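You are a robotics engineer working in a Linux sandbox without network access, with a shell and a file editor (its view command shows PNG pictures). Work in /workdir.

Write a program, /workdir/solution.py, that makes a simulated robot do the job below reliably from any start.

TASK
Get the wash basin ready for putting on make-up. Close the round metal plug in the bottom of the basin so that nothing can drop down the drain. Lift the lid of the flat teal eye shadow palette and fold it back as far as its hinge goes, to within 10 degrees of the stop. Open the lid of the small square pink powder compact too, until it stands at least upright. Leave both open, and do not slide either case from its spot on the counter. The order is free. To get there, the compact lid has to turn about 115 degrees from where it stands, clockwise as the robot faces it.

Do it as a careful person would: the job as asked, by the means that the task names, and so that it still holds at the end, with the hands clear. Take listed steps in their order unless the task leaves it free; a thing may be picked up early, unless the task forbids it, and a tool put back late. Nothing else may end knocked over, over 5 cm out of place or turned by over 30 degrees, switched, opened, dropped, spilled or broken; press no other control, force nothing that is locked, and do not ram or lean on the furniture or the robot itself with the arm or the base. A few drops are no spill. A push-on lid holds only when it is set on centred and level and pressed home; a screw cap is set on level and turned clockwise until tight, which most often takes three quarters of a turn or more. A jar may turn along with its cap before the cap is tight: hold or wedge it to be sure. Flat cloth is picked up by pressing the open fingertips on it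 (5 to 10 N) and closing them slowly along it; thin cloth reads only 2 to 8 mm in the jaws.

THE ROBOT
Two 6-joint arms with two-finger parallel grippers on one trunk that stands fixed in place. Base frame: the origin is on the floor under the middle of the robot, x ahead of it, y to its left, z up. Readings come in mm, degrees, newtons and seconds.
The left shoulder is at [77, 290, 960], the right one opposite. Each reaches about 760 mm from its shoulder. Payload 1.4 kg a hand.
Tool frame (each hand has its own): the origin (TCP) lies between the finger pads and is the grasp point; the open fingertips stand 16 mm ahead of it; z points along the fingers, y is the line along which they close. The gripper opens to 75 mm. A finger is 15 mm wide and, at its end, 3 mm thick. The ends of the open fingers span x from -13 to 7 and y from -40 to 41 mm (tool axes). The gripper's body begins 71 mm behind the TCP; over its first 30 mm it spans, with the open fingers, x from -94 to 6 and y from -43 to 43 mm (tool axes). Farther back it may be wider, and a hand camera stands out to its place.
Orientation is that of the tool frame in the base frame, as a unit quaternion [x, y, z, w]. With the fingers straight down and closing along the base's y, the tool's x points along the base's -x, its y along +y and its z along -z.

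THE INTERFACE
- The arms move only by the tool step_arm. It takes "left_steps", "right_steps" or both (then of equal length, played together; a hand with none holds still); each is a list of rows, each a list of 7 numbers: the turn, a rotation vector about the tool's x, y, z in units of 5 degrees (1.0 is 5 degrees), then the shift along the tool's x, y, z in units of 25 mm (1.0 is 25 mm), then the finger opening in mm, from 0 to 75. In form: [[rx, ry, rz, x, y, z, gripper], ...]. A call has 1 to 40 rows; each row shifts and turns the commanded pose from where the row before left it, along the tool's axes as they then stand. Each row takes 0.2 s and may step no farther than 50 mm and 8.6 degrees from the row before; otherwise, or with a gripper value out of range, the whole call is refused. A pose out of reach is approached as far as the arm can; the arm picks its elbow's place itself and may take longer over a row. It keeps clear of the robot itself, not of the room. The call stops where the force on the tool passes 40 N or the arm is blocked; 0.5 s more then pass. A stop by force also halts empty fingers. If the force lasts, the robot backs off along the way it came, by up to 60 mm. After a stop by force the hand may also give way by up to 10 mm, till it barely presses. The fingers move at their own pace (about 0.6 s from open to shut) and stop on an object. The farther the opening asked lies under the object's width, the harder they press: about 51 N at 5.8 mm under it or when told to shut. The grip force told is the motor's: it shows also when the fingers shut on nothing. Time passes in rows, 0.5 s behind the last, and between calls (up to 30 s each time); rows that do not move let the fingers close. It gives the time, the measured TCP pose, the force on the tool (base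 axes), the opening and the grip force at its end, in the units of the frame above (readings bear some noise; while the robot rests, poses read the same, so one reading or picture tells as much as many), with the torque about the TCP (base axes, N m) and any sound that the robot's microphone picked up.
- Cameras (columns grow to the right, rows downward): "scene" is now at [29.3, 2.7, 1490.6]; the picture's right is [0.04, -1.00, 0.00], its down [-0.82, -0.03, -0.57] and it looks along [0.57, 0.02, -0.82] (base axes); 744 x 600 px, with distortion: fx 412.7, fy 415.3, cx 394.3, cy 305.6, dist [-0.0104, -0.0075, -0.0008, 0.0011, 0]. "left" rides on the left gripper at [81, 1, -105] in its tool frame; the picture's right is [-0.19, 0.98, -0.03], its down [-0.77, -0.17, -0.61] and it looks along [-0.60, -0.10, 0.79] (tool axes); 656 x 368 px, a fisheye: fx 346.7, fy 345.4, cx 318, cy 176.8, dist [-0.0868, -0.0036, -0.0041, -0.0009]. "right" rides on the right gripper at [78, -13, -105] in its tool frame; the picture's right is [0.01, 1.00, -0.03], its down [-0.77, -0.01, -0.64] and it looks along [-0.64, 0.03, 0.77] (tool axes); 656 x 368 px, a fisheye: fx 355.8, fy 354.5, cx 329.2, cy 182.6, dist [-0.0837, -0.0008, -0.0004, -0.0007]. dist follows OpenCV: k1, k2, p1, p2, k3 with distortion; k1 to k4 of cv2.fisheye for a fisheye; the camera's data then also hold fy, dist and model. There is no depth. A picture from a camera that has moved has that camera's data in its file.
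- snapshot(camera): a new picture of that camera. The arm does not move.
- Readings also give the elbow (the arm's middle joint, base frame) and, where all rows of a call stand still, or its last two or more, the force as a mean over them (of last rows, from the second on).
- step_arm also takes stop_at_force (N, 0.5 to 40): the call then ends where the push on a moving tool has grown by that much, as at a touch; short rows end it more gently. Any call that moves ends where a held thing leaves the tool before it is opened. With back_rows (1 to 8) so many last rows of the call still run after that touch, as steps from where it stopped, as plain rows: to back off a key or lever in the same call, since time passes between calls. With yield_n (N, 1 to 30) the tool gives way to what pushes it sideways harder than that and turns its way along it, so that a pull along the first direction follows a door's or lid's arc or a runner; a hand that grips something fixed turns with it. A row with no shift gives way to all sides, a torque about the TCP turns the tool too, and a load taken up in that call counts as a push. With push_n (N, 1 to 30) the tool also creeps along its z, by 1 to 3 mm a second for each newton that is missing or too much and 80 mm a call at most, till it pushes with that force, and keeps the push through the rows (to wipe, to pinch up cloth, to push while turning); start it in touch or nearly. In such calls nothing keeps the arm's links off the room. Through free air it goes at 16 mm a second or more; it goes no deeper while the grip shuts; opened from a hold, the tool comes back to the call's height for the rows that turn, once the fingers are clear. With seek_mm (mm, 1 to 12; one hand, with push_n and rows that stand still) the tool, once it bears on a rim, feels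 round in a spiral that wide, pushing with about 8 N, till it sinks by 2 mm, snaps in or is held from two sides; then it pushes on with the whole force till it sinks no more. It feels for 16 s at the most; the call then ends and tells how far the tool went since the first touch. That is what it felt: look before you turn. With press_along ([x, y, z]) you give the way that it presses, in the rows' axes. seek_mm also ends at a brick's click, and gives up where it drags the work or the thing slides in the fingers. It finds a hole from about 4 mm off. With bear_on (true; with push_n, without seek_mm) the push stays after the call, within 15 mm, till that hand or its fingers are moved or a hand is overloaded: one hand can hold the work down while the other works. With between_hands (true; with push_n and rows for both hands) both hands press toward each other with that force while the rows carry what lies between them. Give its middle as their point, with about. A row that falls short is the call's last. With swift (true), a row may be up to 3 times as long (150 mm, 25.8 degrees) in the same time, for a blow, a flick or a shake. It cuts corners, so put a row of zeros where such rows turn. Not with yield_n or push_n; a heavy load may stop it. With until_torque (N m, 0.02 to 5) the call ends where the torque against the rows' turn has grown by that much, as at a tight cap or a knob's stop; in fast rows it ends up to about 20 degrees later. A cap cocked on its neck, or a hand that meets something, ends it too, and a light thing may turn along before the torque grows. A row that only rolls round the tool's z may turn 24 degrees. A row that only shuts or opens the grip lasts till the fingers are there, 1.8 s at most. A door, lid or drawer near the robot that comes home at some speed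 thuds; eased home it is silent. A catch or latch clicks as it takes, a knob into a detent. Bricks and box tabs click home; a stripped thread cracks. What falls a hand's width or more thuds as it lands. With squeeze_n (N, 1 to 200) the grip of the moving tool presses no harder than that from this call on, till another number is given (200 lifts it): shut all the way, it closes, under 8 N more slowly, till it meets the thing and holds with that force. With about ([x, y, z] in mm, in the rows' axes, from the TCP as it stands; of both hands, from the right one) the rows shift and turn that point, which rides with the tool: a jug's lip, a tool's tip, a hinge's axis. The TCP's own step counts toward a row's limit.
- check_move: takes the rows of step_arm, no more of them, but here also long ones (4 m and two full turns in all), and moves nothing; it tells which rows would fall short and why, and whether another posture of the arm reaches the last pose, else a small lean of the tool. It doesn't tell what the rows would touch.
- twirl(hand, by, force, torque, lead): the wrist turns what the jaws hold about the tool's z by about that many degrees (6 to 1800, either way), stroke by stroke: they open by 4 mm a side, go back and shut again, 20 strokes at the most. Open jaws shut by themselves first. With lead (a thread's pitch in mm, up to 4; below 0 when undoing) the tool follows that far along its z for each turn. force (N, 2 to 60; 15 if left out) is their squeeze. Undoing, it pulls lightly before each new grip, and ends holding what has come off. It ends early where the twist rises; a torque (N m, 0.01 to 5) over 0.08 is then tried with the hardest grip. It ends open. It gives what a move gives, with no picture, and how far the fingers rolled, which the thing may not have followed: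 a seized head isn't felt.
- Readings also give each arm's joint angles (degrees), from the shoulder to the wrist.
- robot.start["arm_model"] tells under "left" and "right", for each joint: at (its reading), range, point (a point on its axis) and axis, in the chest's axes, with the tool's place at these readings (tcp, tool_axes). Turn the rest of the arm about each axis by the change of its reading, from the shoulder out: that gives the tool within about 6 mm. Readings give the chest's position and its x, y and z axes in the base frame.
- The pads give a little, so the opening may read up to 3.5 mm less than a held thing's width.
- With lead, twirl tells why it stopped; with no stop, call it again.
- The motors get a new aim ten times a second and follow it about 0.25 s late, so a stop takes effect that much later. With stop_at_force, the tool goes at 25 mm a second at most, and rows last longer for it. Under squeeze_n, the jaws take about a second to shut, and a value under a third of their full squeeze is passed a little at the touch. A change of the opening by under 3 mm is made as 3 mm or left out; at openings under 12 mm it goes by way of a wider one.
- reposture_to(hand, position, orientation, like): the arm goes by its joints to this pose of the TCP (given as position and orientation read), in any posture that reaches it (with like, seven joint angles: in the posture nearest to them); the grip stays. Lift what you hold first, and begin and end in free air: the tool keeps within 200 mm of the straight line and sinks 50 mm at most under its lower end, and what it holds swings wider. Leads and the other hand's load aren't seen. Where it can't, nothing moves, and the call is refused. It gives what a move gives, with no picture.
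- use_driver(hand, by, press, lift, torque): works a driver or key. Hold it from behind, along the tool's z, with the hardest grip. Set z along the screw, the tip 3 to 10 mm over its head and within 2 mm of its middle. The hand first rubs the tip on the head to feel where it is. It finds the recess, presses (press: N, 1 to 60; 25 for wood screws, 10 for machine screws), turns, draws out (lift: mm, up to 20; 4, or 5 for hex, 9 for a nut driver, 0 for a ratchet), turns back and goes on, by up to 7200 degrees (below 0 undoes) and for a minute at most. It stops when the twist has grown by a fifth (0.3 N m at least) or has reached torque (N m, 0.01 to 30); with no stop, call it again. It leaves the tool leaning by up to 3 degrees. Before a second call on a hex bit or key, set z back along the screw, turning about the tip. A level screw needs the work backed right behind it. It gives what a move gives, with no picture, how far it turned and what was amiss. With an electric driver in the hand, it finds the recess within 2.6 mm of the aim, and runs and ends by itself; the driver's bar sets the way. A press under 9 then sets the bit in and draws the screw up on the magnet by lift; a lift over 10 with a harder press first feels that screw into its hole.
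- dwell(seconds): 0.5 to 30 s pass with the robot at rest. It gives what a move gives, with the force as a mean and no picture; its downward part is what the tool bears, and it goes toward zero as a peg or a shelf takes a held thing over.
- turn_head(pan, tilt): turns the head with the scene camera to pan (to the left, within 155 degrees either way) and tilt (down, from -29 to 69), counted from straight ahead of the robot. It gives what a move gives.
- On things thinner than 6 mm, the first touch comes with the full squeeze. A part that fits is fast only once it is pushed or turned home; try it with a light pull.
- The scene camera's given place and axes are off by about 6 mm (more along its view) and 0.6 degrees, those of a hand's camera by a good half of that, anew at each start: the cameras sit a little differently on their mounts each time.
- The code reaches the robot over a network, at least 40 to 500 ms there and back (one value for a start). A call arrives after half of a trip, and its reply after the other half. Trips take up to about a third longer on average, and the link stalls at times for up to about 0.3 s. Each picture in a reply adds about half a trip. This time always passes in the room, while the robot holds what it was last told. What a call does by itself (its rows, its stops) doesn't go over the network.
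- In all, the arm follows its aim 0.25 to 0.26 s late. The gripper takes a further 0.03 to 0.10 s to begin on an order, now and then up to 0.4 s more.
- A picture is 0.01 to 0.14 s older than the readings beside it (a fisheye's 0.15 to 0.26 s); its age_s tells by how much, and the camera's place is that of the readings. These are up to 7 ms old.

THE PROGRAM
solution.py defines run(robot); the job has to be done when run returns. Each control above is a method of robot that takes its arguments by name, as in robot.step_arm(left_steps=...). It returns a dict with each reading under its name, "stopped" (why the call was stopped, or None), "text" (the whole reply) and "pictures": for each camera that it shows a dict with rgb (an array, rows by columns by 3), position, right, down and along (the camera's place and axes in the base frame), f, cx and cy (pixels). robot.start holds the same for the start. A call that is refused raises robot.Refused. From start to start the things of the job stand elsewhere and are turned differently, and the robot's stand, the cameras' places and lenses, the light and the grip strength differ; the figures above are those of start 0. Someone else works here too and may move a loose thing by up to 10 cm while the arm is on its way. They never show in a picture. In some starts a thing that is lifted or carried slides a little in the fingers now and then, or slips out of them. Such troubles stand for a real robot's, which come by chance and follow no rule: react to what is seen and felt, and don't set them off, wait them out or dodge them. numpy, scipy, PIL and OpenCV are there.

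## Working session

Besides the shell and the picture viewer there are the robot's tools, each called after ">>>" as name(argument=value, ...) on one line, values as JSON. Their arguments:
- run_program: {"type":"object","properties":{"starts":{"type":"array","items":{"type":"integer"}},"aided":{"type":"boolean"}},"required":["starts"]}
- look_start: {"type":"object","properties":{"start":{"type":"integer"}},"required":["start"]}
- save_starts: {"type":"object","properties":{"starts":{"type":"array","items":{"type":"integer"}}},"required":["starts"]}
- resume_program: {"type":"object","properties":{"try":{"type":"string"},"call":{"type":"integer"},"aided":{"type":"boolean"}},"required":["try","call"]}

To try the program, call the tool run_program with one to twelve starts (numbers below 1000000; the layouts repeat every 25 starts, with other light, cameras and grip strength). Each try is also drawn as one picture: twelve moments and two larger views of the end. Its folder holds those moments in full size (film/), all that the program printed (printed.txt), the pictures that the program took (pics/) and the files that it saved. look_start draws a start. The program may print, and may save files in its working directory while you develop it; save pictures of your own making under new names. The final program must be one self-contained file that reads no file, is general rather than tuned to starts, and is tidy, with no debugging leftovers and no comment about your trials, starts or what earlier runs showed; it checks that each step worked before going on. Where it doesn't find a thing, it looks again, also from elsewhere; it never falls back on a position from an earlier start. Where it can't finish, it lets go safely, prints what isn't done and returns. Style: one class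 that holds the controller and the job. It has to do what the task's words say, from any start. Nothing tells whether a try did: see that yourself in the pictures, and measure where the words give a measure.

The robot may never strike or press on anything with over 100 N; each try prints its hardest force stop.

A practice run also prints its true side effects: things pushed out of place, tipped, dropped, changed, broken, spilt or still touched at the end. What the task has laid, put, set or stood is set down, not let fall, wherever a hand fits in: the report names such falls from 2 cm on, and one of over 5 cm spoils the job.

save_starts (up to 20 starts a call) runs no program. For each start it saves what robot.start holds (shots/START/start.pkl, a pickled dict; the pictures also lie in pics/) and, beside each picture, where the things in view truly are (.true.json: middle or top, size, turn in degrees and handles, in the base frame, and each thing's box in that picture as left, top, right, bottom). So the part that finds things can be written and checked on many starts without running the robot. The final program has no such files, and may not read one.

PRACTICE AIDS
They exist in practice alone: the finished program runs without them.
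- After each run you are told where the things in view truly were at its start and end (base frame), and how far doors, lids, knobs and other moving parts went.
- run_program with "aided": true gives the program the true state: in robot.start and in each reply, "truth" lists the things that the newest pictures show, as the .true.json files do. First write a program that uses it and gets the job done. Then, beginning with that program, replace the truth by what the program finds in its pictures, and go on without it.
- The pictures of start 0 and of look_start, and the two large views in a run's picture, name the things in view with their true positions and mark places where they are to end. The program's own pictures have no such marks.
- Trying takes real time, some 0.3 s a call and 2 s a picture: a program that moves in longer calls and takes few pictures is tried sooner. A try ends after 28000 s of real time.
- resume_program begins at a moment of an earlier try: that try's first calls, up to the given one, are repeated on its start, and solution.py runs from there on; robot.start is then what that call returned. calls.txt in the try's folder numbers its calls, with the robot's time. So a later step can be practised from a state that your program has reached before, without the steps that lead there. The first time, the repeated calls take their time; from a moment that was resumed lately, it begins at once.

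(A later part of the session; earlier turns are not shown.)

>>> run_program(starts=[130,105,118,124], aided=true)

```text
start 130: the program ran to its end; ended at 627 s after 333 calls; force stops 0; side effects: none; picture: runs/101_start130/film.png
truly, at the start (base frame, mm): basin stopper middle [613.0, -42.0, 701.0], slid to 14.0 (shut 0.0, open 14.0); compact lid middle [751.0, 192.0, 816.0], turned to -0.0 degrees (shut 0.0, open 115.0); compact lid middle [317.0, -75.0, 814.0], turned to -0.0 degrees (shut 0.0, open 115.0); powder compact middle [318.0, -75.0, 805.0], turned -54.0 degrees; tip-out tray middle [492.0, 125.0, 666.0], turned to -0.0 degrees (shut 0.0, open 40.0); soap pump middle [585.0, -295.0, 973.0], slid to -0.0 (shut 0.0, open 12.0); soap bottle middle [580.0, -300.0, 876.0], turned -169.0 degrees; small rubber duck middle [626.0, -263.0, 1059.0], turned -163.0 degrees; bath soap box middle [588.0, -319.0, 1056.0], turned -133.0 degrees
truly, at the end (base frame, mm): basin stopper middle [613.0, -42.0, 701.0], slid to 14.0 (shut 0.0, open 14.0); compact lid middle [796.0, 158.0, 844.0], turned to 113.6 degrees (shut 0.0, open 115.0); compact lid middle [317.0, -75.0, 814.0], turned to -0.0 degrees (shut 0.0, open 115.0); bathroom light switch middle [640.0, 385.0, 1204.0], turned to 50.0 degrees (shut 0.0, open 50.0); toothbrush middle [673.0, -258.0, 1131.0], turned -43.0 degrees; bath soap box middle [588.0, -319.0, 1056.0], turned -133.0 degrees; fan switch middle [678.0, 349.0, 1194.0], turned to -0.0 degrees (shut 0.0, open 50.0); small rubber duck middle [626.0, -263.0, 1059.0], turned -163.0 degrees; right mirror door middle [549.0, -297.0, 1729.0], slid to 0.0 (shut 0.0, open 225.0)
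truly, parts that move: basin stopper slides from 0 (shut) to 14 (open) mm: 14 at the start, 14 to 14 on the way, 14 at the end; compact lid turns from 0 (shut) to 115 (open) degrees: -0 at the start, -0 to -0 on the way, -0 at the end; compact lid turns from 0 (shut) to 115 (open) degrees: -0 at the start, -0 to -0 on the way, -0 at the end; tip-out tray turns from 0 (shut) to 40 (open) degrees: -0 at the start, -0 to -0 on the way, -0 at the end; soap pump slides from 0 (shut) to 12 (open) mm: -0 at the start, -0 to -0 on the way, -0 at the end; bathroom light switch turns from 0 (shut) to 50 (open) degrees: 50 at the start, 50 to 50 on the way, 50 at the end; fan switch turns from 0 (shut) to 50 (open) degrees: -0 at the start, -0 to -0 on the way, -0 at the end; right mirror door slides from 0 (shut) to 225 (open) mm: 0 at the start, 0 to 0 on the way, 0 at the end

start 105: the program ran to its end; ended at 391 s after 154 calls; force stops 0; side effects: palette was pushed out of place; picture: runs/101_start105/film.png
truly, at the start (base frame, mm): basin stopper middle [613.0, -42.0, 701.0], slid to 14.0 (shut 0.0, open 14.0); compact lid middle [751.0, 192.0, 816.0], turned to -0.0 degrees (shut 0.0, open 115.0); compact lid middle [317.0, -76.0, 814.0], turned to -0.0 degrees (shut 0.0, open 115.0); powder compact middle [318.0, -75.0, 805.0], turned -54.0 degrees; soap pump middle [585.0, -295.0, 973.0], slid to -0.0 (shut 0.0, open 12.0); soap bottle middle [579.0, -300.0, 876.0], turned -169.0 degrees; bath soap box middle [588.0, -319.0, 1056.0], turned -133.0 degrees; small rubber duck middle [626.0, -263.0, 1059.0], turned -163.0 degrees; tip-out tray middle [492.0, 125.0, 666.0], turned to -0.0 degrees (shut 0.0, open 40.0); cold basin tap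 middle [668.0, -207.0, 847.0], turned to 0.0 degrees (shut 0.0, open 120.0); toothbrush middle [673.0, -258.0, 1131.0], turned -43.0 degrees; drain lift rod middle [718.0, -178.0, 870.0], slid to -0.0 (shut 0.0, open 20.0)
truly, at the end (base frame, mm): basin stopper middle [613.0, -42.0, 701.0], slid to 14.0 (shut 0.0, open 14.0); compact lid middle [785.0, 181.0, 814.0], turned to -0.0 degrees (shut 0.0, open 115.0); compact lid middle [317.0, -76.0, 814.0], turned to -0.0 degrees (shut 0.0, open 115.0); bathroom light switch middle [640.0, 385.0, 1204.0], turned to 50.0 degrees (shut 0.0, open 50.0); toothbrush middle [673.0, -258.0, 1131.0], turned -43.0 degrees; fan switch middle [678.0, 349.0, 1194.0], turned to -0.0 degrees (shut 0.0, open 50.0); bath soap box middle [588.0, -319.0, 1056.0], turned -133.0 degrees; small rubber duck middle [626.0, -263.0, 1059.0], turned -163.0 degrees; right mirror door middle [549.0, -297.0, 1729.0], slid to 0.0 (shut 0.0, open 225.0)
truly, parts that move: basin stopper slides from 0 (shut) to 14 (open) mm: 14 at the start, 14 to 14 on the way, 14 at the end; compact lid turns from 0 (shut) to 115 (open) degrees: -0 at the start, -0 to -0 on the way, -0 at the end; compact lid turns from 0 (shut) to 115 (open) degrees: -0 at the start, -0 to -0 on the way, -0 at the end; soap pump slides from 0 (shut) to 12 (open) mm: -0 at the start, -0 to -0 on the way, -0 at the end; tip-out tray turns from 0 (shut) to 40 (open) degrees: -0 at the start, -0 to -0 on the way, -0 at the end; cold basin tap turns from 0 (shut) to 120 (open) degrees: 0 at the start, 0 to 0 on the way, 0 at the end; drain lift rod slides from 0 (shut) to 20 (open) mm: -0 at the start, -0 to -0 on the way, -0 at the end; bathroom light switch turns from 0 (shut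) to 50 (open) degrees: 50 at the start, 50 to 50 on the way, 50 at the end

start 118: the program ran to its end; ended at 197 s after 87 calls; force stops 0; side effects: palette was pushed out of place; picture: runs/101_start118/film.png
truly, at the start (base frame, mm): basin stopper middle [552.0, -23.0, 710.0], slid to 14.0 (shut 0.0, open 14.0); compact lid middle [758.0, 135.0, 825.0], turned to -0.0 degrees (shut 0.0, open 115.0); compact lid middle [314.0, -96.0, 822.0], turned to -0.0 degrees (shut 0.0, open 115.0); soap pump middle [468.0, -222.0, 982.0], slid to -0.0 (shut 0.0, open 12.0); powder compact middle [315.0, -96.0, 813.0], turned -102.0 degrees; soap bottle middle [462.0, -226.0, 885.0], turned -173.0 degrees; bath soap box middle [507.0, -298.0, 1065.0], turned -137.0 degrees; small rubber duck middle [549.0, -244.0, 1068.0], turned -167.0 degrees; cold basin tap middle [595.0, -191.0, 856.0], turned to 0.0 degrees (shut 0.0, open 120.0); toothbrush middle [596.0, -243.0, 1140.0], turned -47.0 degrees; tip-out tray middle [444.0, 152.0, 674.0], turned to -0.0 degrees (shut 0.0, open 40.0); drain lift rod middle [647.0, -166.0, 879.0], slid to -0.0 (shut 0.0, open 20.0); hot basin tap middle [676.0, -117.0, 856.0], turned to 0.0 degrees (shut 0.0, open 120.0); sprayer trigger middle [232.0, -425.0, 694.0], turned to -0.0 degrees (shut 0.0, open 9.0); bidet sprayer middle [263.0, -444.0, 674.0], turned 133.0 degrees
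truly, at the end (base frame, mm): basin stopper middle [552.0, -23.0, 710.0], slid to 14.0 (shut 0.0, open 14.0); compact lid middle [815.0, 59.0, 823.0], turned to -0.0 degrees (shut 0.0, open 115.0); compact lid middle [314.0, -96.0, 822.0], turned to -0.0 degrees (shut 0.0, open 115.0); toothbrush middle [596.0, -243.0, 1140.0], turned -47.0 degrees; bath soap box middle [507.0, -298.0, 1065.0], turned -137.0 degrees; small rubber duck middle [549.0, -244.0, 1068.0], turned -167.0 degrees; bathroom light switch middle [611.0, 400.0, 1212.0], turned to 50.0 degrees (shut 0.0, open 50.0); soap pump middle [468.0, -222.0, 982.0], slid to -0.0 (shut 0.0, open 12.0); fan switch middle [646.0, 362.0, 1203.0], turned to -0.0 degrees (shut 0.0, open 50.0); right mirror door middle [469.0, -273.0, 1738.0], slid to 0.0 (shut 0.0, open 225.0)
truly, parts that move: basin stopper slides from 0 (shut) to 14 (open) mm: 14 at the start, 14 to 14 on the way, 14 at the end; compact lid turns from 0 (shut) to 115 (open) degrees: -0 at the start, -0 to -0 on the way, -0 at the end; compact lid turns from 0 (shut) to 115 (open) degrees: -0 at the start, -0 to -0 on the way, -0 at the end; soap pump slides from 0 (shut) to 12 (open) mm: -0 at the start, -0 to -0 on the way, -0 at the end; cold basin tap turns from 0 (shut) to 120 (open) degrees: 0 at the start, 0 to 0 on the way, 0 at the end; tip-out tray turns from 0 (shut) to 40 (open) degrees: -0 at the start, -0 to -0 on the way, -0 at the end; drain lift rod slides from 0 (shut) to 20 (open) mm: -0 at the start, -0 to -0 on the way, -0 at the end; hot basin tap turns from 0 (shut) to 120 (open) degrees: 0 at the start, 0 to 0 on the way, 0 at the end

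start 124: the program ran to its end; ended at 806 s after 380 calls; force stops 0; side effects: none; picture: runs/101_start124/film.png
truly, at the start (base frame, mm): basin stopper middle [623.0, -31.0, 706.0], slid to 14.0 (shut 0.0, open 14.0); compact lid middle [766.0, 190.0, 820.0], turned to -0.0 degrees (shut 0.0, open 115.0); compact lid middle [371.0, -82.0, 819.0], turned to -0.0 degrees (shut 0.0, open 115.0); powder compact middle [371.0, -82.0, 809.0], turned 7.0 degrees; soap pump middle [565.0, -241.0, 978.0], slid to -0.0 (shut 0.0, open 12.0); soap bottle middle [563.0, -248.0, 880.0], turned -134.0 degrees; tip-out tray middle [490.0, 127.0, 670.0], turned to -0.0 degrees (shut 0.0, open 40.0); bath soap box middle [617.0, -310.0, 1060.0], turned -129.0 degrees; small rubber duck middle [650.0, -251.0, 1064.0], turned -159.0 degrees; bathroom light switch middle [620.0, 396.0, 1208.0], turned to 50.0 degrees (shut 0.0, open 50.0); cold basin tap middle [689.0, -192.0, 852.0], turned to 0.0 degrees (shut 0.0, open 120.0); fan switch middle [661.0, 363.0, 1199.0], turned to -0.0 degrees (shut 0.0, open 50.0); toothbrush middle [697.0, -243.0, 1135.0], turned -39.0 degrees; drain lift rod middle [737.0, -160.0, 875.0], slid to -0.0 (shut 0.0, open 20.0)
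truly, at the end (base frame, mm): basin stopper middle [623.0, -31.0, 706.0], slid to 14.0 (shut 0.0, open 14.0); compact lid middle [722.0, 174.0, 848.0], turned to 114.9 degrees (shut 0.0, open 115.0); compact lid middle [371.0, -82.0, 819.0], turned to -0.0 degrees (shut 0.0, open 115.0); bathroom light switch middle [620.0, 396.0, 1208.0], turned to 50.0 degrees (shut 0.0, open 50.0); fan switch middle [661.0, 363.0, 1199.0], turned to -0.0 degrees (shut 0.0, open 50.0); toothbrush middle [697.0, -243.0, 1135.0], turned -39.0 degrees; bath soap box middle [617.0, -310.0, 1060.0], turned -129.0 degrees; small rubber duck middle [650.0, -251.0, 1064.0], turned -159.0 degrees; soap pump middle [565.0, -241.0, 978.0], slid to -0.0 (shut 0.0, open 12.0)
truly, parts that move: basin stopper slides from 0 (shut) to 14 (open) mm: 14 at the start, 14 to 14 on the way, 14 at the end; compact lid turns from 0 (shut) to 115 (open) degrees: -0 at the start, -0 to -0 on the way, -0 at the end; compact lid turns from 0 (shut) to 115 (open) degrees: -0 at the start, -0 to -0 on the way, -0 at the end; soap pump slides from 0 (shut) to 12 (open) mm: -0 at the start, -0 to -0 on the way, -0 at the end; tip-out tray turns from 0 (shut) to 40 (open) degrees: -0 at the start, -0 to -0 on the way, -0 at the end; bathroom light switch turns from 0 (shut) to 50 (open) degrees: 50 at the start, 50 to 50 on the way, 50 at the end; cold basin tap turns from 0 (shut) to 120 (open) degrees: 0 at the start, 0 to 0 on the way, 0 at the end; fan switch turns from 0 (shut) to 50 (open) degrees: -0 at the start, -0 to -0 on the way, -0 at the end
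```

```bash
cd /workdir; dev/tr 101 | awk '!(/^AT/ && s[$0]++)' | cut -c1-130
```

```text
== runs/101_start105 154 391.1 s step_arm
ROOM [ 3.9 19.   2. ] 1.0
AT [0. 0.] 0.0 true -0 off [0. 0. 0.] yaw 0
  PLAN 69 cost 34 [27. 37.] pull to [-18.   0.] 12.0
  PLAN -59 cost 45 [-47.  37.] pull to [-17.   5.] -20.0
AT [ 4. -1.] -3.0 true -0 off [ 3. -1.  0.] yaw -3
  PLAN 69.0 cost 35 [48. 37.] pull to [-17.  -2.] 20.0
AT [ 8. -4.] -10.0 true -0 off [ 7. -4. -1.] yaw -9
  PLAN 79.0 cost 99 [47. 36.] pull to [-16.  -3.] 16.0
AT [-8. -4.] 9.0 true -0 off [-7. -4.  0.] yaw 9
  PLAN 59.0 cost 61 [-55.  37.]  to [14.  3.] 38.0
AT [34.  2.] 40.0 true -0 off [35.  2. -2.] yaw 40
  PLAN 29.0 cost 76 [47. 37.] pull to [ 16. -17.] 69.0
AT [ 31. -12.] 55.0 true -0 off [ 32. -11.  -2.] yaw 55
  PLAN 14.0 cost 105 [47. 36.] pull to [ 23. -23.] 69.0
AT [ 33. -11.] 53.0 true -0 off [ 33. -10.  -2.] yaw 53
Trying again: palette, as the palette is out of the fingers' reach.
Trying again: palette, as the palette is out of the fingers' reach.
Not done: palette, as the palette is out of the fingers' reach.
== runs/101_start118 87 196.5 s step_arm
ROOM [-4.2 -3.6 -7. ] 0.0
  PLAN 64 cost 29 [ 55. -37.]  to [8. 0.] 11.0
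  PLAN -69 cost 37 [ 48. -37.] pull to [-20.   5.] -23.0
AT [6. 4.] 3.0 true -0 off [6. 4. 0.] yaw 4
  PLAN 59.0 cost 29 [-48. -37.] pull to [-12.   1.] 23.0
AT [ 55. -77.] 91.0 true -0 off [ 59. -79.  -3.] yaw 91
Trying again: palette, as the palette is out of the fingers' reach.
Trying again: palette, as the palette is out of the fingers' reach.
Not done: palette, as the palette is out of the fingers' reach.
== runs/101_start124 380 805.9 s step_arm
ROOM [-5.3 -3.1 -3. ] 0.4
  PLAN 49 cost 26 [ 52. -35.]  to [13.  6.] 16.0
  PLAN -84 cost 53 [ 26. -35.] pull to [-23.  -4.] -14.0
AT [15.  2.] 13.0 true -0 off [15.  1.  0.] yaw 13
  PLAN 29.0 cost 21 [-45. -34.] pull to [ 4. -7.] 28.0
AT [ 9. -2.] 21.0 true -0 off [ 8. -0.  0.] yaw 21
  PLAN 29.0 cost 30 [-44. -34.] pull to [ -1. -12.] 36.0
AT [ 7. -7.] 26.0 true -0 off [ 7. -6.  0.] yaw 26
  PLAN 24.0 cost 31 [-25. -34.] pull to [ -7. -22.] 38.0
AT [  3. -14.] 35.0 true -0 off [  2. -12.   0.] yaw 35
  PLAN 14.0 cost 25 [-44. -34.] pull to [ -4. -26.] 49.0
AT [  5. -13.] 32.0 true -0 off [  3. -12.   0.] yaw 32
  PLAN 19.0 cost 78 [ 19. -34.]  to [27.  8.] 51.0
AT [32. -5.] 40.0 true -0 off [31. -4. -3.] yaw 39
  PLAN 14.0 cost 87 [-25. -34.] pull to [ 21. -26.] 54.0
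AT [33. -5.] 39.0 true -0 off [33. -4. -3.] yaw 39
  PLAN 14.0 cost 102 [-44. -34.] pull to [ 27. -17.] 53.0
AT [34. -3.] 37.0 true -0 off [33. -2. -3.] yaw 37
  PLAN 14.0 cost 118 [-25. -34.] pull to [ 22. -24.] 51.0
AT [34. -6.] 38.0 true -0 off [33. -4. -3.] yaw 38
270 TEXT left hand out of reach, approached as far as the arm can: row 10 (row 10: the arm is stretched; short by 5.0 mm and 0.0 d
SETTING (0, 35, -1) 119 15
DOWN palette 119
SEEN palette lid 117 [ 3. -3.] -1.0 true 115 off [ 5. -3.  0.] yaw 0
== runs/101_start130 333 626.8 s step_arm
ROOM [1.1 0.3 2. ] -0.5
  PLAN 69 cost 32 [27. 37.] pull to [-18.   1.] 12.0
  PLAN -59 cost 48 [-48.  37.] pull to [-17.   6.] -20.0
AT [ 9. -4.] -9.0 true -0 off [ 8. -4. -1.] yaw -9
  PLAN 79.0 cost 41 [47. 36.] pull to [-15.  -2.] 17.0
AT [-7. -5.] 8.0 true -0 off [-6. -5.  0.] yaw 8
  PLAN 64.0 cost 32 [-55.  37.]  to [10. -2.] 30.0
AT [17. -5.] 31.0 true -0 off [18. -5. -1.] yaw 30
  PLAN 39.0 cost 41 [48. 37.] pull to [ -2. -19.] 57.0
AT [  5. -26.] 40.0 true -0 off [  5. -24.  -1.] yaw 40
  PLAN 29.0 cost 78 [47. 37.] pull to [ -6. -34.] 55.0
AT [  2. -29.] 57.0 true -0 off [  1. -26.  -2.] yaw 57
  PLAN 14.0 cost 49 [-20.  36.]  to [ 18. -14.] 71.0
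SETTING (0, 10, -1) 45 -38
DOWN palette 45
SEEN palette lid 47 [ 4. -7.] -0.0 true 46 off [-14. -24.   0.] yaw -1
SPREAD
  WAY [  0.  -30.2  16.8] [ 17.4 -82.6 -53.6] [  0.  -33.8  52.1] score -77
SEEN palette lid 116 [ 9. -8.] -1.0 true 114 off [ -8. -26.   0.] yaw -2
```

```bash
cd /workdir && ls runs | tail -8 && wc -l src/*.py && diff -rq src /tmp/src_c14; cat src/b_ways.py
```

```text
097_start130
098_start130
099_start130
100_start130
101_start105
101_start118
101_start124
101_start130
  165 src/a_head.py
  369 src/b_view.py
  192 src/b_ways.py
  267 src/c_robot.py
   94 src/d_job.py
   87 src/dbg.py
  297 src/e_case.py
   54 src/f_plug.py
    5 src/final.py
  220 src/g_run.py
 1750 total
Files src/a_head.py and /tmp/src_c14/a_head.py differ
Files src/b_ways.py and /tmp/src_c14/b_ways.py differ
Files src/dbg.py and /tmp/src_c14/dbg.py differ
Files src/g_run.py and /tmp/src_c14/g_run.py differ


# ---- grips and pushes, in a case's frame

def bowl_depth(places):
    """How far the bowl lies below the counter at places that are counted from the plug."""
    return PLUG_DEPTH * np.maximum(0, 1 - ((np.subtract(places, [-22, 10]) / [130, 200]) ** 2).sum(-1)) ** 0.75


def case_spheres(case):
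    """Spheres (x, y, z, radius) that cover a case."""
    x, y = np.divide(CASE_SIZE[case.kind], 2) - 12
    base = np.array(list(product(np.linspace(-x, x, 4), (-y, y), [10]))) * case.scale
    return np.c_[apply(case.frame, np.vstack([base, apply(lid_swing(case, case.lid), base)])), np.full(16, 18)]


def finger_gap(first, second):
    """Distance between the fingers of two tool poses, as seen along the case's depth."""
    if abs(first[:3, 1] @ second[:3, 1]) < 0.5:
        return np.inf
    shapes = [apply(tool, FINGER_SHAPE)[:, [0, 2]] for tool in (first, second)]
    normals = unit(np.vstack([np.roll(shape, 1, 0) - shape for shape in shapes])) @ [[0, 1], [-1, 0]]
    a, b = (shape @ normals.T for shape in shapes)
    return np.maximum(a.min(0) - b.max(0), b.min(0) - a.max(0)).max()


def astride(point, lean, side, up=1, across=Y):
    """Tool pose with the jaws across a level axis and the deepest corner of the fingertips at a point's height."""
    along = np.cross(across, Z)
    rotation = axes(np.sin(np.radians(lean)) * along - up * np.cos(np.radians(lean)) * Z, side * along)
    return pose(point - rotation @ TIP + up * 5.5 * abs(rotation[2, 0]) * Z, rotation)


def edge_grip(case, x, lean, side, depth, up=1, roll=0, across=Y):
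    """A pinch on two opposite edges of the shut case, from above (up = 1) or from below.

    With a roll above 0 the rear finger reaches deeper; depth is that of the other one. Where the
    jaws barely fit, the way brings the deeper finger to its edge first.
    """
    length = CASE_SIZE[case.kind] @ across[:2]
    span = length + TAB_LENGTH * (up > 0 and abs(x) < 5) * across[1]
    spare, along, lead = 75 - span * case.scale, np.cross(across, Z), -1 if roll < 0 else 1
    full = depth + span * np.sin(np.radians(abs(roll)))
    edge = case.scale * (length / 2 if lead > 0 else span - length / 2)

    def stage(sunk, gap, tilt):
        tip = x * along - lead * (edge + gap) * across + (LID_TOP * case.scale * (up > 0) - up * sunk) * Z
        return turn(along, up * tilt, tip) @ astride(tip + 37.5 * lead * across, lean, side, up, across)

    way = [stage(-14, spare / 2, roll), stage(full, spare / 2, roll)]
    if spare < 12:
        way[:1] = [stage(-10, 6, 11 * lead), stage(8, 6, 11 * lead), stage(8, -1.5, 11 * lead),
                   stage(max(full, 10), -1.5, roll)]
    if span * case.scale > TIGHT:
        way[3:] = [stage(3.5 + 1.3 * tilt, -2.5, tilt * lead) for tilt in (6, 3.5, 1.5)]
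        way += [stage(6, -1.5, 0), stage(min(full, 9), 0, 0)]
    tab = apply(inverse(way[-1]), list(product((-7.5, 7.5), [0], (13, 17))))[:, [0, 2]].tolist()
    finger = np.float32(FINGER_SHAPE[:, [0, 2]])
    grazes = span == length and max(cv2.pointPolygonTest(finger, corner, True) for corner in tab) > -4
    part = lid_swing(case, case.lid * (up > 0))
    return SimpleNamespace(way=part @ way, frame=part @ way[-1], later=[], normal=up * part[:3, 2], rise=25, span=span,
                           opening=75, part="lid" if up > 0 else "base", lid=case.lid,
                           cost=0.1 * abs(lean) + 0.15 * abs(x) + 100 * grazes * across[1])


def face_grip(case, x, lean, side, lid):
    """A pinch on both faces of the lid when it stands at this angle."""
    front = CASE_SIZE[case.kind][1] * case.scale / 2
    edge = lid_swing(case, lid) @ pose([x, front, (HINGE_HEIGHT + LID_TOP) * case.scale / 2], spin(0, -np.pi / 2))
    way = [edge @ astride(-0.7 * front * Z, lean, side) @ pose(back * unit(EYE - TIP)) for back in (25, 0)]
    return SimpleNamespace(way=way, frame=way[-1], later=[], normal=edge[:3, 2], rise=-10, span=LID_TOP - HINGE_HEIGHT,
                           opening=40, part="faces", lid=lid, place=(x, lean, side),
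                           cost=0.1 * abs(lean) + 0.3 * abs(x))


def clamped(held, swing):
    """A case in the tool's frame with its lid flat between the jaws, and the changes still open to it."""
    lid = lid_swing(held, held.lid)
    normal = (held.frame @ lid)[:3, 2]
    frame = nudge(np.r_[ORIGIN, np.degrees(np.cross(normal, Y) * np.sign(normal[1]))]) @ held.frame
    frame[1, 3] -= apply(frame @ lid, Z * (HINGE_HEIGHT + LID_TOP) * held.scale / 2)[1]

    def about(axis, point):
        return np.r_[np.radians(np.cross(axis, Z * BASE_TOP - point)), axis]

    pinch, spread = inverse(frame)[:3, 3], np.zeros((7, 7))
    spread[:3, :3] = lid[:3, :3] * [3, 3, 0.7]
    spread[:6, 3:6] = np.transpose([about(axis, pinch) for axis in (lid[:3, :3] * [0.5, 0.5, 2]).T])
    spread[:, 6] = np.r_[about(-swing * X, hinge(held)), swing]
    return changed(held, frame=frame), spread


def standing(case, stance, droop):
    """The motion that stands the case's lid at an angle to the counter, the base hanging down to its front edge."""
    front = Y * CASE_SIZE[case.kind][1] * case.scale / 2
    return turn(X, -droop, front) @ lid_swing(case, stance + droop - case.lid)


def in_gap(case, place, stance, radius, angle):
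    """The tool with its fingers at an angle to the base and their tips at a radius and angle from the hinge."""
    rotation = face_grip(case, *place, stance).frame[:3, :3]
    return pose(apply(lid_swing(case, angle), hinge(case) + [place[0], radius, 0]), rotation) @ pose(-TIP)


def lid_spread(case, place, stance):
    """Shut fingertips that come down on the base. As they part, one turns the lid and the other holds the base."""
    depth = CASE_SIZE[case.kind][1] * case.scale
    end, slant = np.radians([STOP + 2 if case.kind == "palette" else STOP - 3, stance])
    sides = np.cos([end - slant, slant]) / np.sin(end)
    span = min(80, (depth - 9) / sides.max())
    out, apart = span * sides[0], spin(0, slant)[:, 2]
    way = [in_gap(case, place, stance, *at)
           for at in ((depth + 18, case.lid / 2), (out + 12, min(25, case.lid / 2)), (out, 0))]
    frame = way[2] = pose(3 * apart + (1.5 + 5.5 * abs(way[2][2, 0])) * Z) @ way[2]
    stroke = (span - 6) * apart
    return SimpleNamespace(way=way, frame=frame, later=[pose(stroke / 2) @ frame], stroke=stroke,
                           normal=Z, rise=15, opening=0, span=0, part="none",
                           cost=0.4 * abs(place[0]) + 0.1 * abs(place[1]) + 0.7 * abs(stance - 56))


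def lid_push(case, place, stance):
    """Shut fingertips that push the lid back near its edge, while its own weight keeps the base down."""
    lever = CASE_SIZE[case.kind][1] * case.scale - 14
    frame, *later = (in_gap(case, place, stance + (STOP - angle) / 4, lever, angle)
                     for angle in np.linspace(case.lid - 13, STOP + 2, 7))
    outside = in_gap(case, place, stance + (STOP + 13 - case.lid) / 4, lever + 32, case.lid / 2)
    return SimpleNamespace(way=[outside, frame], frame=frame, later=later, stroke=None,
                           normal=Z, rise=15, opening=0, span=0, part="none",
                           cost=0.8 * abs(place[0]) + 0.1 * abs(place[1]) + 0.2 * stance + 120)


def rim_pushes(case, degrees):
    """Pushes and pulls on a shut case's long sides that turn it by an angle, about the pivot that friction gives."""
    half = np.r_[CASE_SIZE[case.kind], 0] * case.scale / 2
    for (share, rub), side in product(((0.8, 0), (0.55, 0.25), (0.3, 0.25), (-0.7, 0), (-0.4, 0)), (1, -1)):
        outward, along = side * Y, -np.sign(degrees) * side * X
        point, force = half * (outward + share * along) + LID_TOP * case.scale * Z, rub * along - outward
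        pivot = np.cross(Z, force) * DRAG_RADIUS ** 2 / np.cross(point, force)[2]
        yield SimpleNamespace(point=point, outward=outward, pivot=pivot, degrees=degrees, pulls=share < 0,
                              motion=turn(Z, degrees, pivot), cost=4)


def side_push(rotation, depth, outward):
    """Shut fingertips that come down beside the lid's rim. The poses count from the point that they push."""
    fingers = SHUT_FINGERS @ rotation.T
    lowest = fingers[fingers[:, 2].argmin()]
    low = fingers[fingers[:, 2] < lowest[2] + depth - 1]
    touch = low[(low @ outward).argmin()]
    frame = pose(-np.r_[touch[:2], lowest[2] + depth], rotation)
    before = pose((2 + depth / 3 + 12 * max(0, -rotation[:, 2] @ outward)) * outward) @ frame
    return SimpleNamespace(way=[pose((depth + 12) * Z) @ before], entry=[before], frame=frame, opening=0,
                           cost=0.3 * (lowest - touch) @ outward + 12 - depth)


def edge_pull(rotation, outward):
    """Jaws ajar, one tip at the case's side and the other's pad on the lid. The poses count from a point of the rim."""
    apart = rotation[:, 1] * np.copysign(1, rotation[2, 1])
    opening = 11 / np.clip(apart[2], 0.3, 0.85)
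    upper, lower = (SHUT_FINGERS * [1, 0, 1] @ rotation.T + side * opening / 2 * apart for side in (1, -1))
    pad = upper[upper[:, 2].argmin()]
    overlap = ((lower[lower[:, 2] < pad[2] + 1] - pad) @ outward).min()
    frame = pose(-pad - overlap * outward, rotation)
    way, *entry = (pose(up * Z + out * outward) @ frame for up, out in ((14, 14), (5, 10), (5, -3), (0, -2)))
    return SimpleNamespace(way=[way], entry=entry, frame=frame, opening=opening,
                           cost=max(0, 11 - overlap) ** 2 + 0.5 * (opening - 13))


def rim_grips(push, rotations):
    """The ways to make a push or a pull with the tool turned so, the fingers following the point that they touch."""
    motions = [turn(Z, angle, push.pivot) for angle in np.linspace(0, push.degrees, 5)[1:]]
    for rotation in rotations:
        slant = np.degrees(np.arccos(rotation[2] @ unit(EYE - TIP)))
        pushes = (side_push(rotation, depth, push.outward) for depth in (6, 11))
        for grip in [edge_pull(rotation, push.outward)] if push.pulls else pushes:
            body = apply(grip.frame, BODY_CORNERS)
            grazing = max(0, slant - 72) + max(0, 8 - np.maximum(body @ push.outward, body[:, 2]).min())
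            way, entry = pose(push.point) @ grip.way, pose(push.point) @ grip.entry
            yield changed(grip, way=way, entry=entry, frame=entry[0], normal=Z, rise=20, span=0, part="none",
                          later=[pose(apply(motion, push.point)) @ grip.frame for motion in motions],
                          cost=grip.cost + 0.05 * slant + 3 * grazing)


def stand_off(case, grip):
    """The pose before a grip's way in from which the camera sees the whole case, the fingers well clear of it."""
    start = grip.way[0]
    shifts = np.array(list(product(range(-60, 161, 10), [0], range(-160, 1, 10))), float)
    shifts = shifts[shifts @ start[:3, :3].T @ grip.normal >= grip.rise]
    points = apply(inverse(start), case_spheres(changed(case, frame=np.eye(4)))[:, :3]) - shifts[:, None]
    bearings = np.degrees(np.arctan2(EYE[0] - points[..., 0], points[..., 2] - EYE[2]))
    hidden = np.maximum(0, np.abs(bearings - 38) - 18).mean(1)
    near = np.maximum(0, 65 - np.linalg.norm((points - TIP)[..., ::2], axis=-1).min(1))
    return start @ pose(shifts[np.argmin(40 * hidden + 10 * near + np.linalg.norm(shifts, axis=1))])
```

```bash
cd /workdir && cat src/g_run.py
```

```text
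    # ---- turning the palette

    def pushing_rotations(self, case, step):
        """Turns of the tool, in the base frame, with the fingers slanting down toward a case."""
        angles = list(product(range(-30, 31, step), range(120, 161, 4), range(-90, 91, 15)))
        toward = axes(Z, case.frame[:3, 3] - shoulder(self.nearer_hand(case)))
        return toward @ Rotation.from_euler("ZYZ", angles, degrees=True).as_matrix()

    def turning_plan(self, case, spot, degrees, ease):
        """The cost and the first of up to three pushes that turn the palette by an angle and keep it on its spot."""
        def stray(before, frame):
            left = apply(inverse(self.room) @ frame, corners)[:, 1]
            out, way = np.linalg.norm(frame[:2, 3] - [spot[:2], before[:2, 3]], axis=1)
            crowding = max(0, left.max() - SIDE_WALL) + 2 * max(0, BOWL_SIDE + 30 - left.mean())
            return 0.2 * way + max(0, out - 18) ** 2 / 8 + crowding

        def risk(push):  # instead of turning, the palette may slide along with the fingers and into the bowl
            slid = apply(inverse(self.room) @ case.frame, apply(push.motion, push.point) - push.point)
            return 4 * max(0, BOWL_SIDE + 22 - slid[1])

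        corners = np.r_[CASE_SIZE[case.kind], 0] * case.scale / 2 * list(product((-1, 1), (-1, 1), [0]))
        away = unit((spot - shoulder(self.nearer_hand(case)))[:2])
        angles = [angle for angle in np.linspace(0, degrees, 7) if abs(angle) >= 10]
        pushes, plans = [push for angle in angles for push in rim_pushes(case, angle)], []
        for push, point in product(pushes, self.slipped):
            push.cost += 30 * (np.linalg.norm(push.point - point) < 8)
        for plan in (plan for count in (1, 2, 3) for plan in product(pushes, repeat=count)):
            if abs(sum(push.degrees for push in plan) - degrees) < 0.1:
                frames = list(accumulate([case.frame] + [push.motion for push in plan], np.matmul))
                offset = frames[-1][:2, 3] - spot[:2]
                cost = risk(plan[0]) + sum(map(stray, frames, frames[1:])) + sum(push.cost for push in plan)
                plans.append((cost + 0.4 * np.linalg.norm(offset) + max(0, offset @ away), plan, frames))
        best = (np.inf, None)
        for cost, plan, frames in sorted(plans, key=lambda item: item[0]):
            for push, *ends in zip(plan, frames, frames[1:]):
                for frame in ends:
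                    if cost < min(best[0], 120):
                        place, side = apply(frame, push.point)[:2], frame[:2, :3] @ push.outward
                        cost += 0.4 * max(0, 15 - ease(push.pulls, *(place / 8).round() * 8, *(side * 2.5).round()))
            if cost < min(best[0], 120):
                best = cost, plan[0]
        return best

    def shove(self, case, angles):
        """Makes the first push or pull toward the easiest of these turns. Returns the palette and the turn's sense."""
        @cache
        def ease(pulls, x, y, *side):
            poke = SimpleNamespace(point=LID_TOP * Z, outward=unit([*side, 0]), pivot=ORIGIN, degrees=0, pulls=pulls)
            grips = rim_grips(poke, self.pushing_rotations(case, 30))
            return self.best_grip(pose([x, y, spot[2]]), grips, [hand]).score

        hand, spot = self.nearer_hand(case), self.homes.get(case.kind, case).frame[:3, 3]
        plans = [self.turning_plan(case, spot, angle, ease) for angle in angles]
        _, push = min(plans, key=lambda plan: plan[0], default=(0, None))
        if push is None:
            return case, 0
        grips = rim_grips(push, case.frame[:3, :3].T @ self.pushing_rotations(case, 15))
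        grip = self.best_grip(case.frame, grips, [hand])
        frame = self.approach(case, grip).frame
        for tool in [*grip.entry, *([] if push.pulls else grip.later)]:
            self.settle(hand, frame @ tool, tries=2, within=1.5 if push.pulls else 3, mm=4)
        outward = (frame @ push.motion)[:3, :3] @ push.outward * push.pulls
        if push.pulls:
            aims = self.aim[hand] @ inverse(grip.entry[-1]) @ grip.later
            self.move(hand, *[self.loaded(hand, aim, outward - 3 * Z) for aim in (self.aim[hand], *aims)], mm=3)
        self.move(hand, *[pose(10 * outward + height * Z) @ self.tool(hand) for height in (0, 45)], mm=8)
        self.withdraw(hand)
        self.travel(hand, PARKED)
        turned = self.spot_again(case)
        if twist(inverse(case.frame) @ turned.frame)[2] / push.degrees < 0.3:
            self.slipped.append(push.point)
        return turned, np.sign(push.degrees)

    def swivel(self, case):
        """Turns the palette on its spot if the jaws can't get across it as it lies. Returns it as it then lies."""
        def score(frame):
            return self.best_grip(frame, grips, [self.nearer_hand(case)]).score

        grips, spot, senses = self.lifting_grips(case), self.homes.get(case.kind, case).frame[:3, 3], (1, -1)
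        for count in range(11):
            if case.kind == "compact" or not any(senses) or score(case.frame) > (-8 - 1.5 * count if count else -22):
                break
            home = pose(spot, case.frame[:3, :3])
            goals = [max((score(home @ turn(Z, sense * angle)) - angle, sense * (angle + 4))
                         for angle in range(10, 91, 5)) for sense in senses]
            case, *senses = self.shove(case, [angle for worth, angle in goals if worth > -100])
        return case

    def swivel_back(self, kind):
        """Turns a palette that has stayed shut back to the way it lay."""
        case = self.inspect(kind)
        for _ in range(10):
            angle = twist(inverse(case.frame) @ self.homes[kind].frame)[2]
            if abs(angle) < 10:
                return
            case, sense = self.shove(case, [angle])
            if not sense:
                break
        raise RuntimeError("the fingers don't get it round")

    # ---- the job

    def pick_up(self, kind):
        """Lifts a shut case. Returns the grip for setting it down again and its spot as that arm reads it."""
        case = self.swivel(self.inspect(kind))
        home = self.off_wall(self.homes.get(kind, case)).frame
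        lifting, setting = max(([self.best_grip(case.frame, self.lifting_grips(case), [hand]),
                                 self.best_grip(home, self.setting_grips(case), [hand])] for hand in HANDS),
                               key=lambda pair: pair[0].score + pair[1].score)
        if setting.score == -np.inf:
            raise RuntimeError("no hand could set it down open")
        spot = self.take(case, lifting)
        self.lift(lifting.hand)
        return setting, spot @ inverse(case.frame) @ home

    def straighten(self, case, grip, error):
        """Lifts the open case by its lid and sets it on its spot anew."""
        self.take(case, grip)
        spot = self.carried(grip.hand).frame @ nudge(0.8 * np.r_[error[:3, 3], twist(error)])
        self.lift(grip.hand, 20 + STOP - case.lid)
        self.review(grip.hand, swing=30)
        self.set_down(grip.hand, spot, case.lid + TIPPED / 2)

    def spread(self, hand, stroke):
        """Parts and shuts the fingers; the lower tip presses down in place while the upper one makes the stroke."""
        start = self.aim[hand]
        for share in np.linspace(0, 1, 7):
            self.opening[hand] = share * np.linalg.norm(stroke)
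            self.move(hand, self.loaded(hand, pose(share / 2 * stroke) @ start, -2 * Z), mm=5)
        self.opening[hand] = 0.0
        self.move(hand, *[pose(stroke / 2) @ start] * 3, mm=8)

    def fold_back(self, case):
        """Turns the half-open lid farther back, with the fingers between it and the base."""
        grip = self.best_grip(case.frame, self.folding_grips(case))
        case, hand = self.approach(case, grip), grip.hand
        if grip.stroke is None:
            for tool in grip.later:
                self.settle(hand, case.frame @ tool, tries=2, within=2, mm=4)
        else:
            self.spread(hand, case.frame[:3, :3] @ grip.stroke)
        self.exits[hand] = unit(EYE - TIP) + 0.7 * lid_swing(case, STOP / 2)[:3, 1] @ grip.frame[:3, :3]
        self.withdraw(hand)
        self.grip(hand, 50)
        self.lids[case.kind] = self.track(hand, with_lid(case, STOP - 2), 1.5 * NEAR, least=0, any_lid=True).lid

    def open_case(self, kind):
        for attempt in range(6):
            if self.lids.get(kind, 0) < NEARLY_SHUT:
                setting, spot = self.pick_up(kind)
                self.open_in_hands(setting)
                self.set_down(setting.hand, spot, setting.lid)
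            home = self.off_wall(self.homes[kind])
            case = self.from_above(changed(home, lid=self.lids[kind]))
            error, self.lids[kind] = inverse(case.frame) @ home.frame, case.lid
            astray = max(np.linalg.norm(error[:2, 3]), abs(twist(error)[2]))
            if case.lid < NEARLY_SHUT:
                continue
            grip = self.best_grip(case.frame, [face_grip(case, *place, case.lid) for place in self.lid_places(case)])
            if astray > 14 + attempt and grip.score > -60:
                self.straighten(case, grip, error)
            elif astray > 22:
                raise RuntimeError("it stands off its spot")
            elif case.lid < OPEN_ENOUGH[kind]:
                self.fold_back(case)
            else:
                return
        raise RuntimeError("it doesn't stay wide open on its spot")

    def lay_down(self, hand):
        """Lays a case that can't be opened on its spot, else in the bowl, in whatever way the hand can."""
        held = self.held[hand]
        home = self.homes[held.kind].frame
        bowl = [apply(self.room, [-22, y, 15 - bowl_depth([-22, y])]) for y in (0, -70, -110, -140)]
        places = [home] + [pose(point, home[:3, :3]) for point in bowl]
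        yaws = sorted(range(-180, 180, 15), key=abs)
        for dip, place, tilt, yaw in product((0, 45, -45), places, (0, 180, 60, -60, 120, -120), yaws):
            frame = place @ turn(Z, yaw) @ turn(Y, dip) @ turn(X, tilt)
            frame[2, 3] += place[2, 3] + 10 - case_spheres(changed(held, frame=frame))[:, 2].min()
            postures = [joints_for(hand, pose(height * Z) @ frame @ inverse(held.frame)) for height in (0, 50)]
            if all(self.slack(q) > 6 and self.clearance(hand, q) > 15 for q in postures):
                return self.set_down(hand, frame, held.lid)
        raise RuntimeError(f"there is no place to lay the {held.kind} down")

    def clear_hands(self):
        """Lets go and parks the arms. Of two hands that hold a case, the one on the lid lays it down."""
        order = {hand: 1 + (held.grip.part != "base") for hand, held in self.held.items()}
        for hand in sorted(HANDS, key=lambda side: order.get(side, 0)):
            if list(self.held) == [hand]:
                self.lay_down(hand)
            self.release(hand)
            self.travel(hand, PARKED)

    def attempt(self, name, step, *arguments):
        """Tries a step up to three times and leaves the hands clear. Tells whether it is done."""
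        self.tries_left = 3
        while self.tries_left:
            self.tries_left -= 1
            try:
                try:
                    step(*arguments)
                finally:
                    self.clear_hands()
                return True
            except Exception as trouble:
                print(f"{'Trying again' if self.tries_left else 'Not done'}: {name}, as {trouble}.")
        return False

    def work(self):
        if self.attempt("finding the plug and the cases, and so the whole job", self.survey):
            self.attempt("closing the plug", self.close_plug)
            for kind in ("compact", "palette"):
                self.attempt(f"opening the {kind}", self.open_case, kind)
            if "palette" in self.homes and self.lids.get("palette", 0) < NEARLY_SHUT:
                self.attempt("putting the shut palette straight", self.swivel_back, "palette")


def run(robot):
    Basin(robot).work()
```

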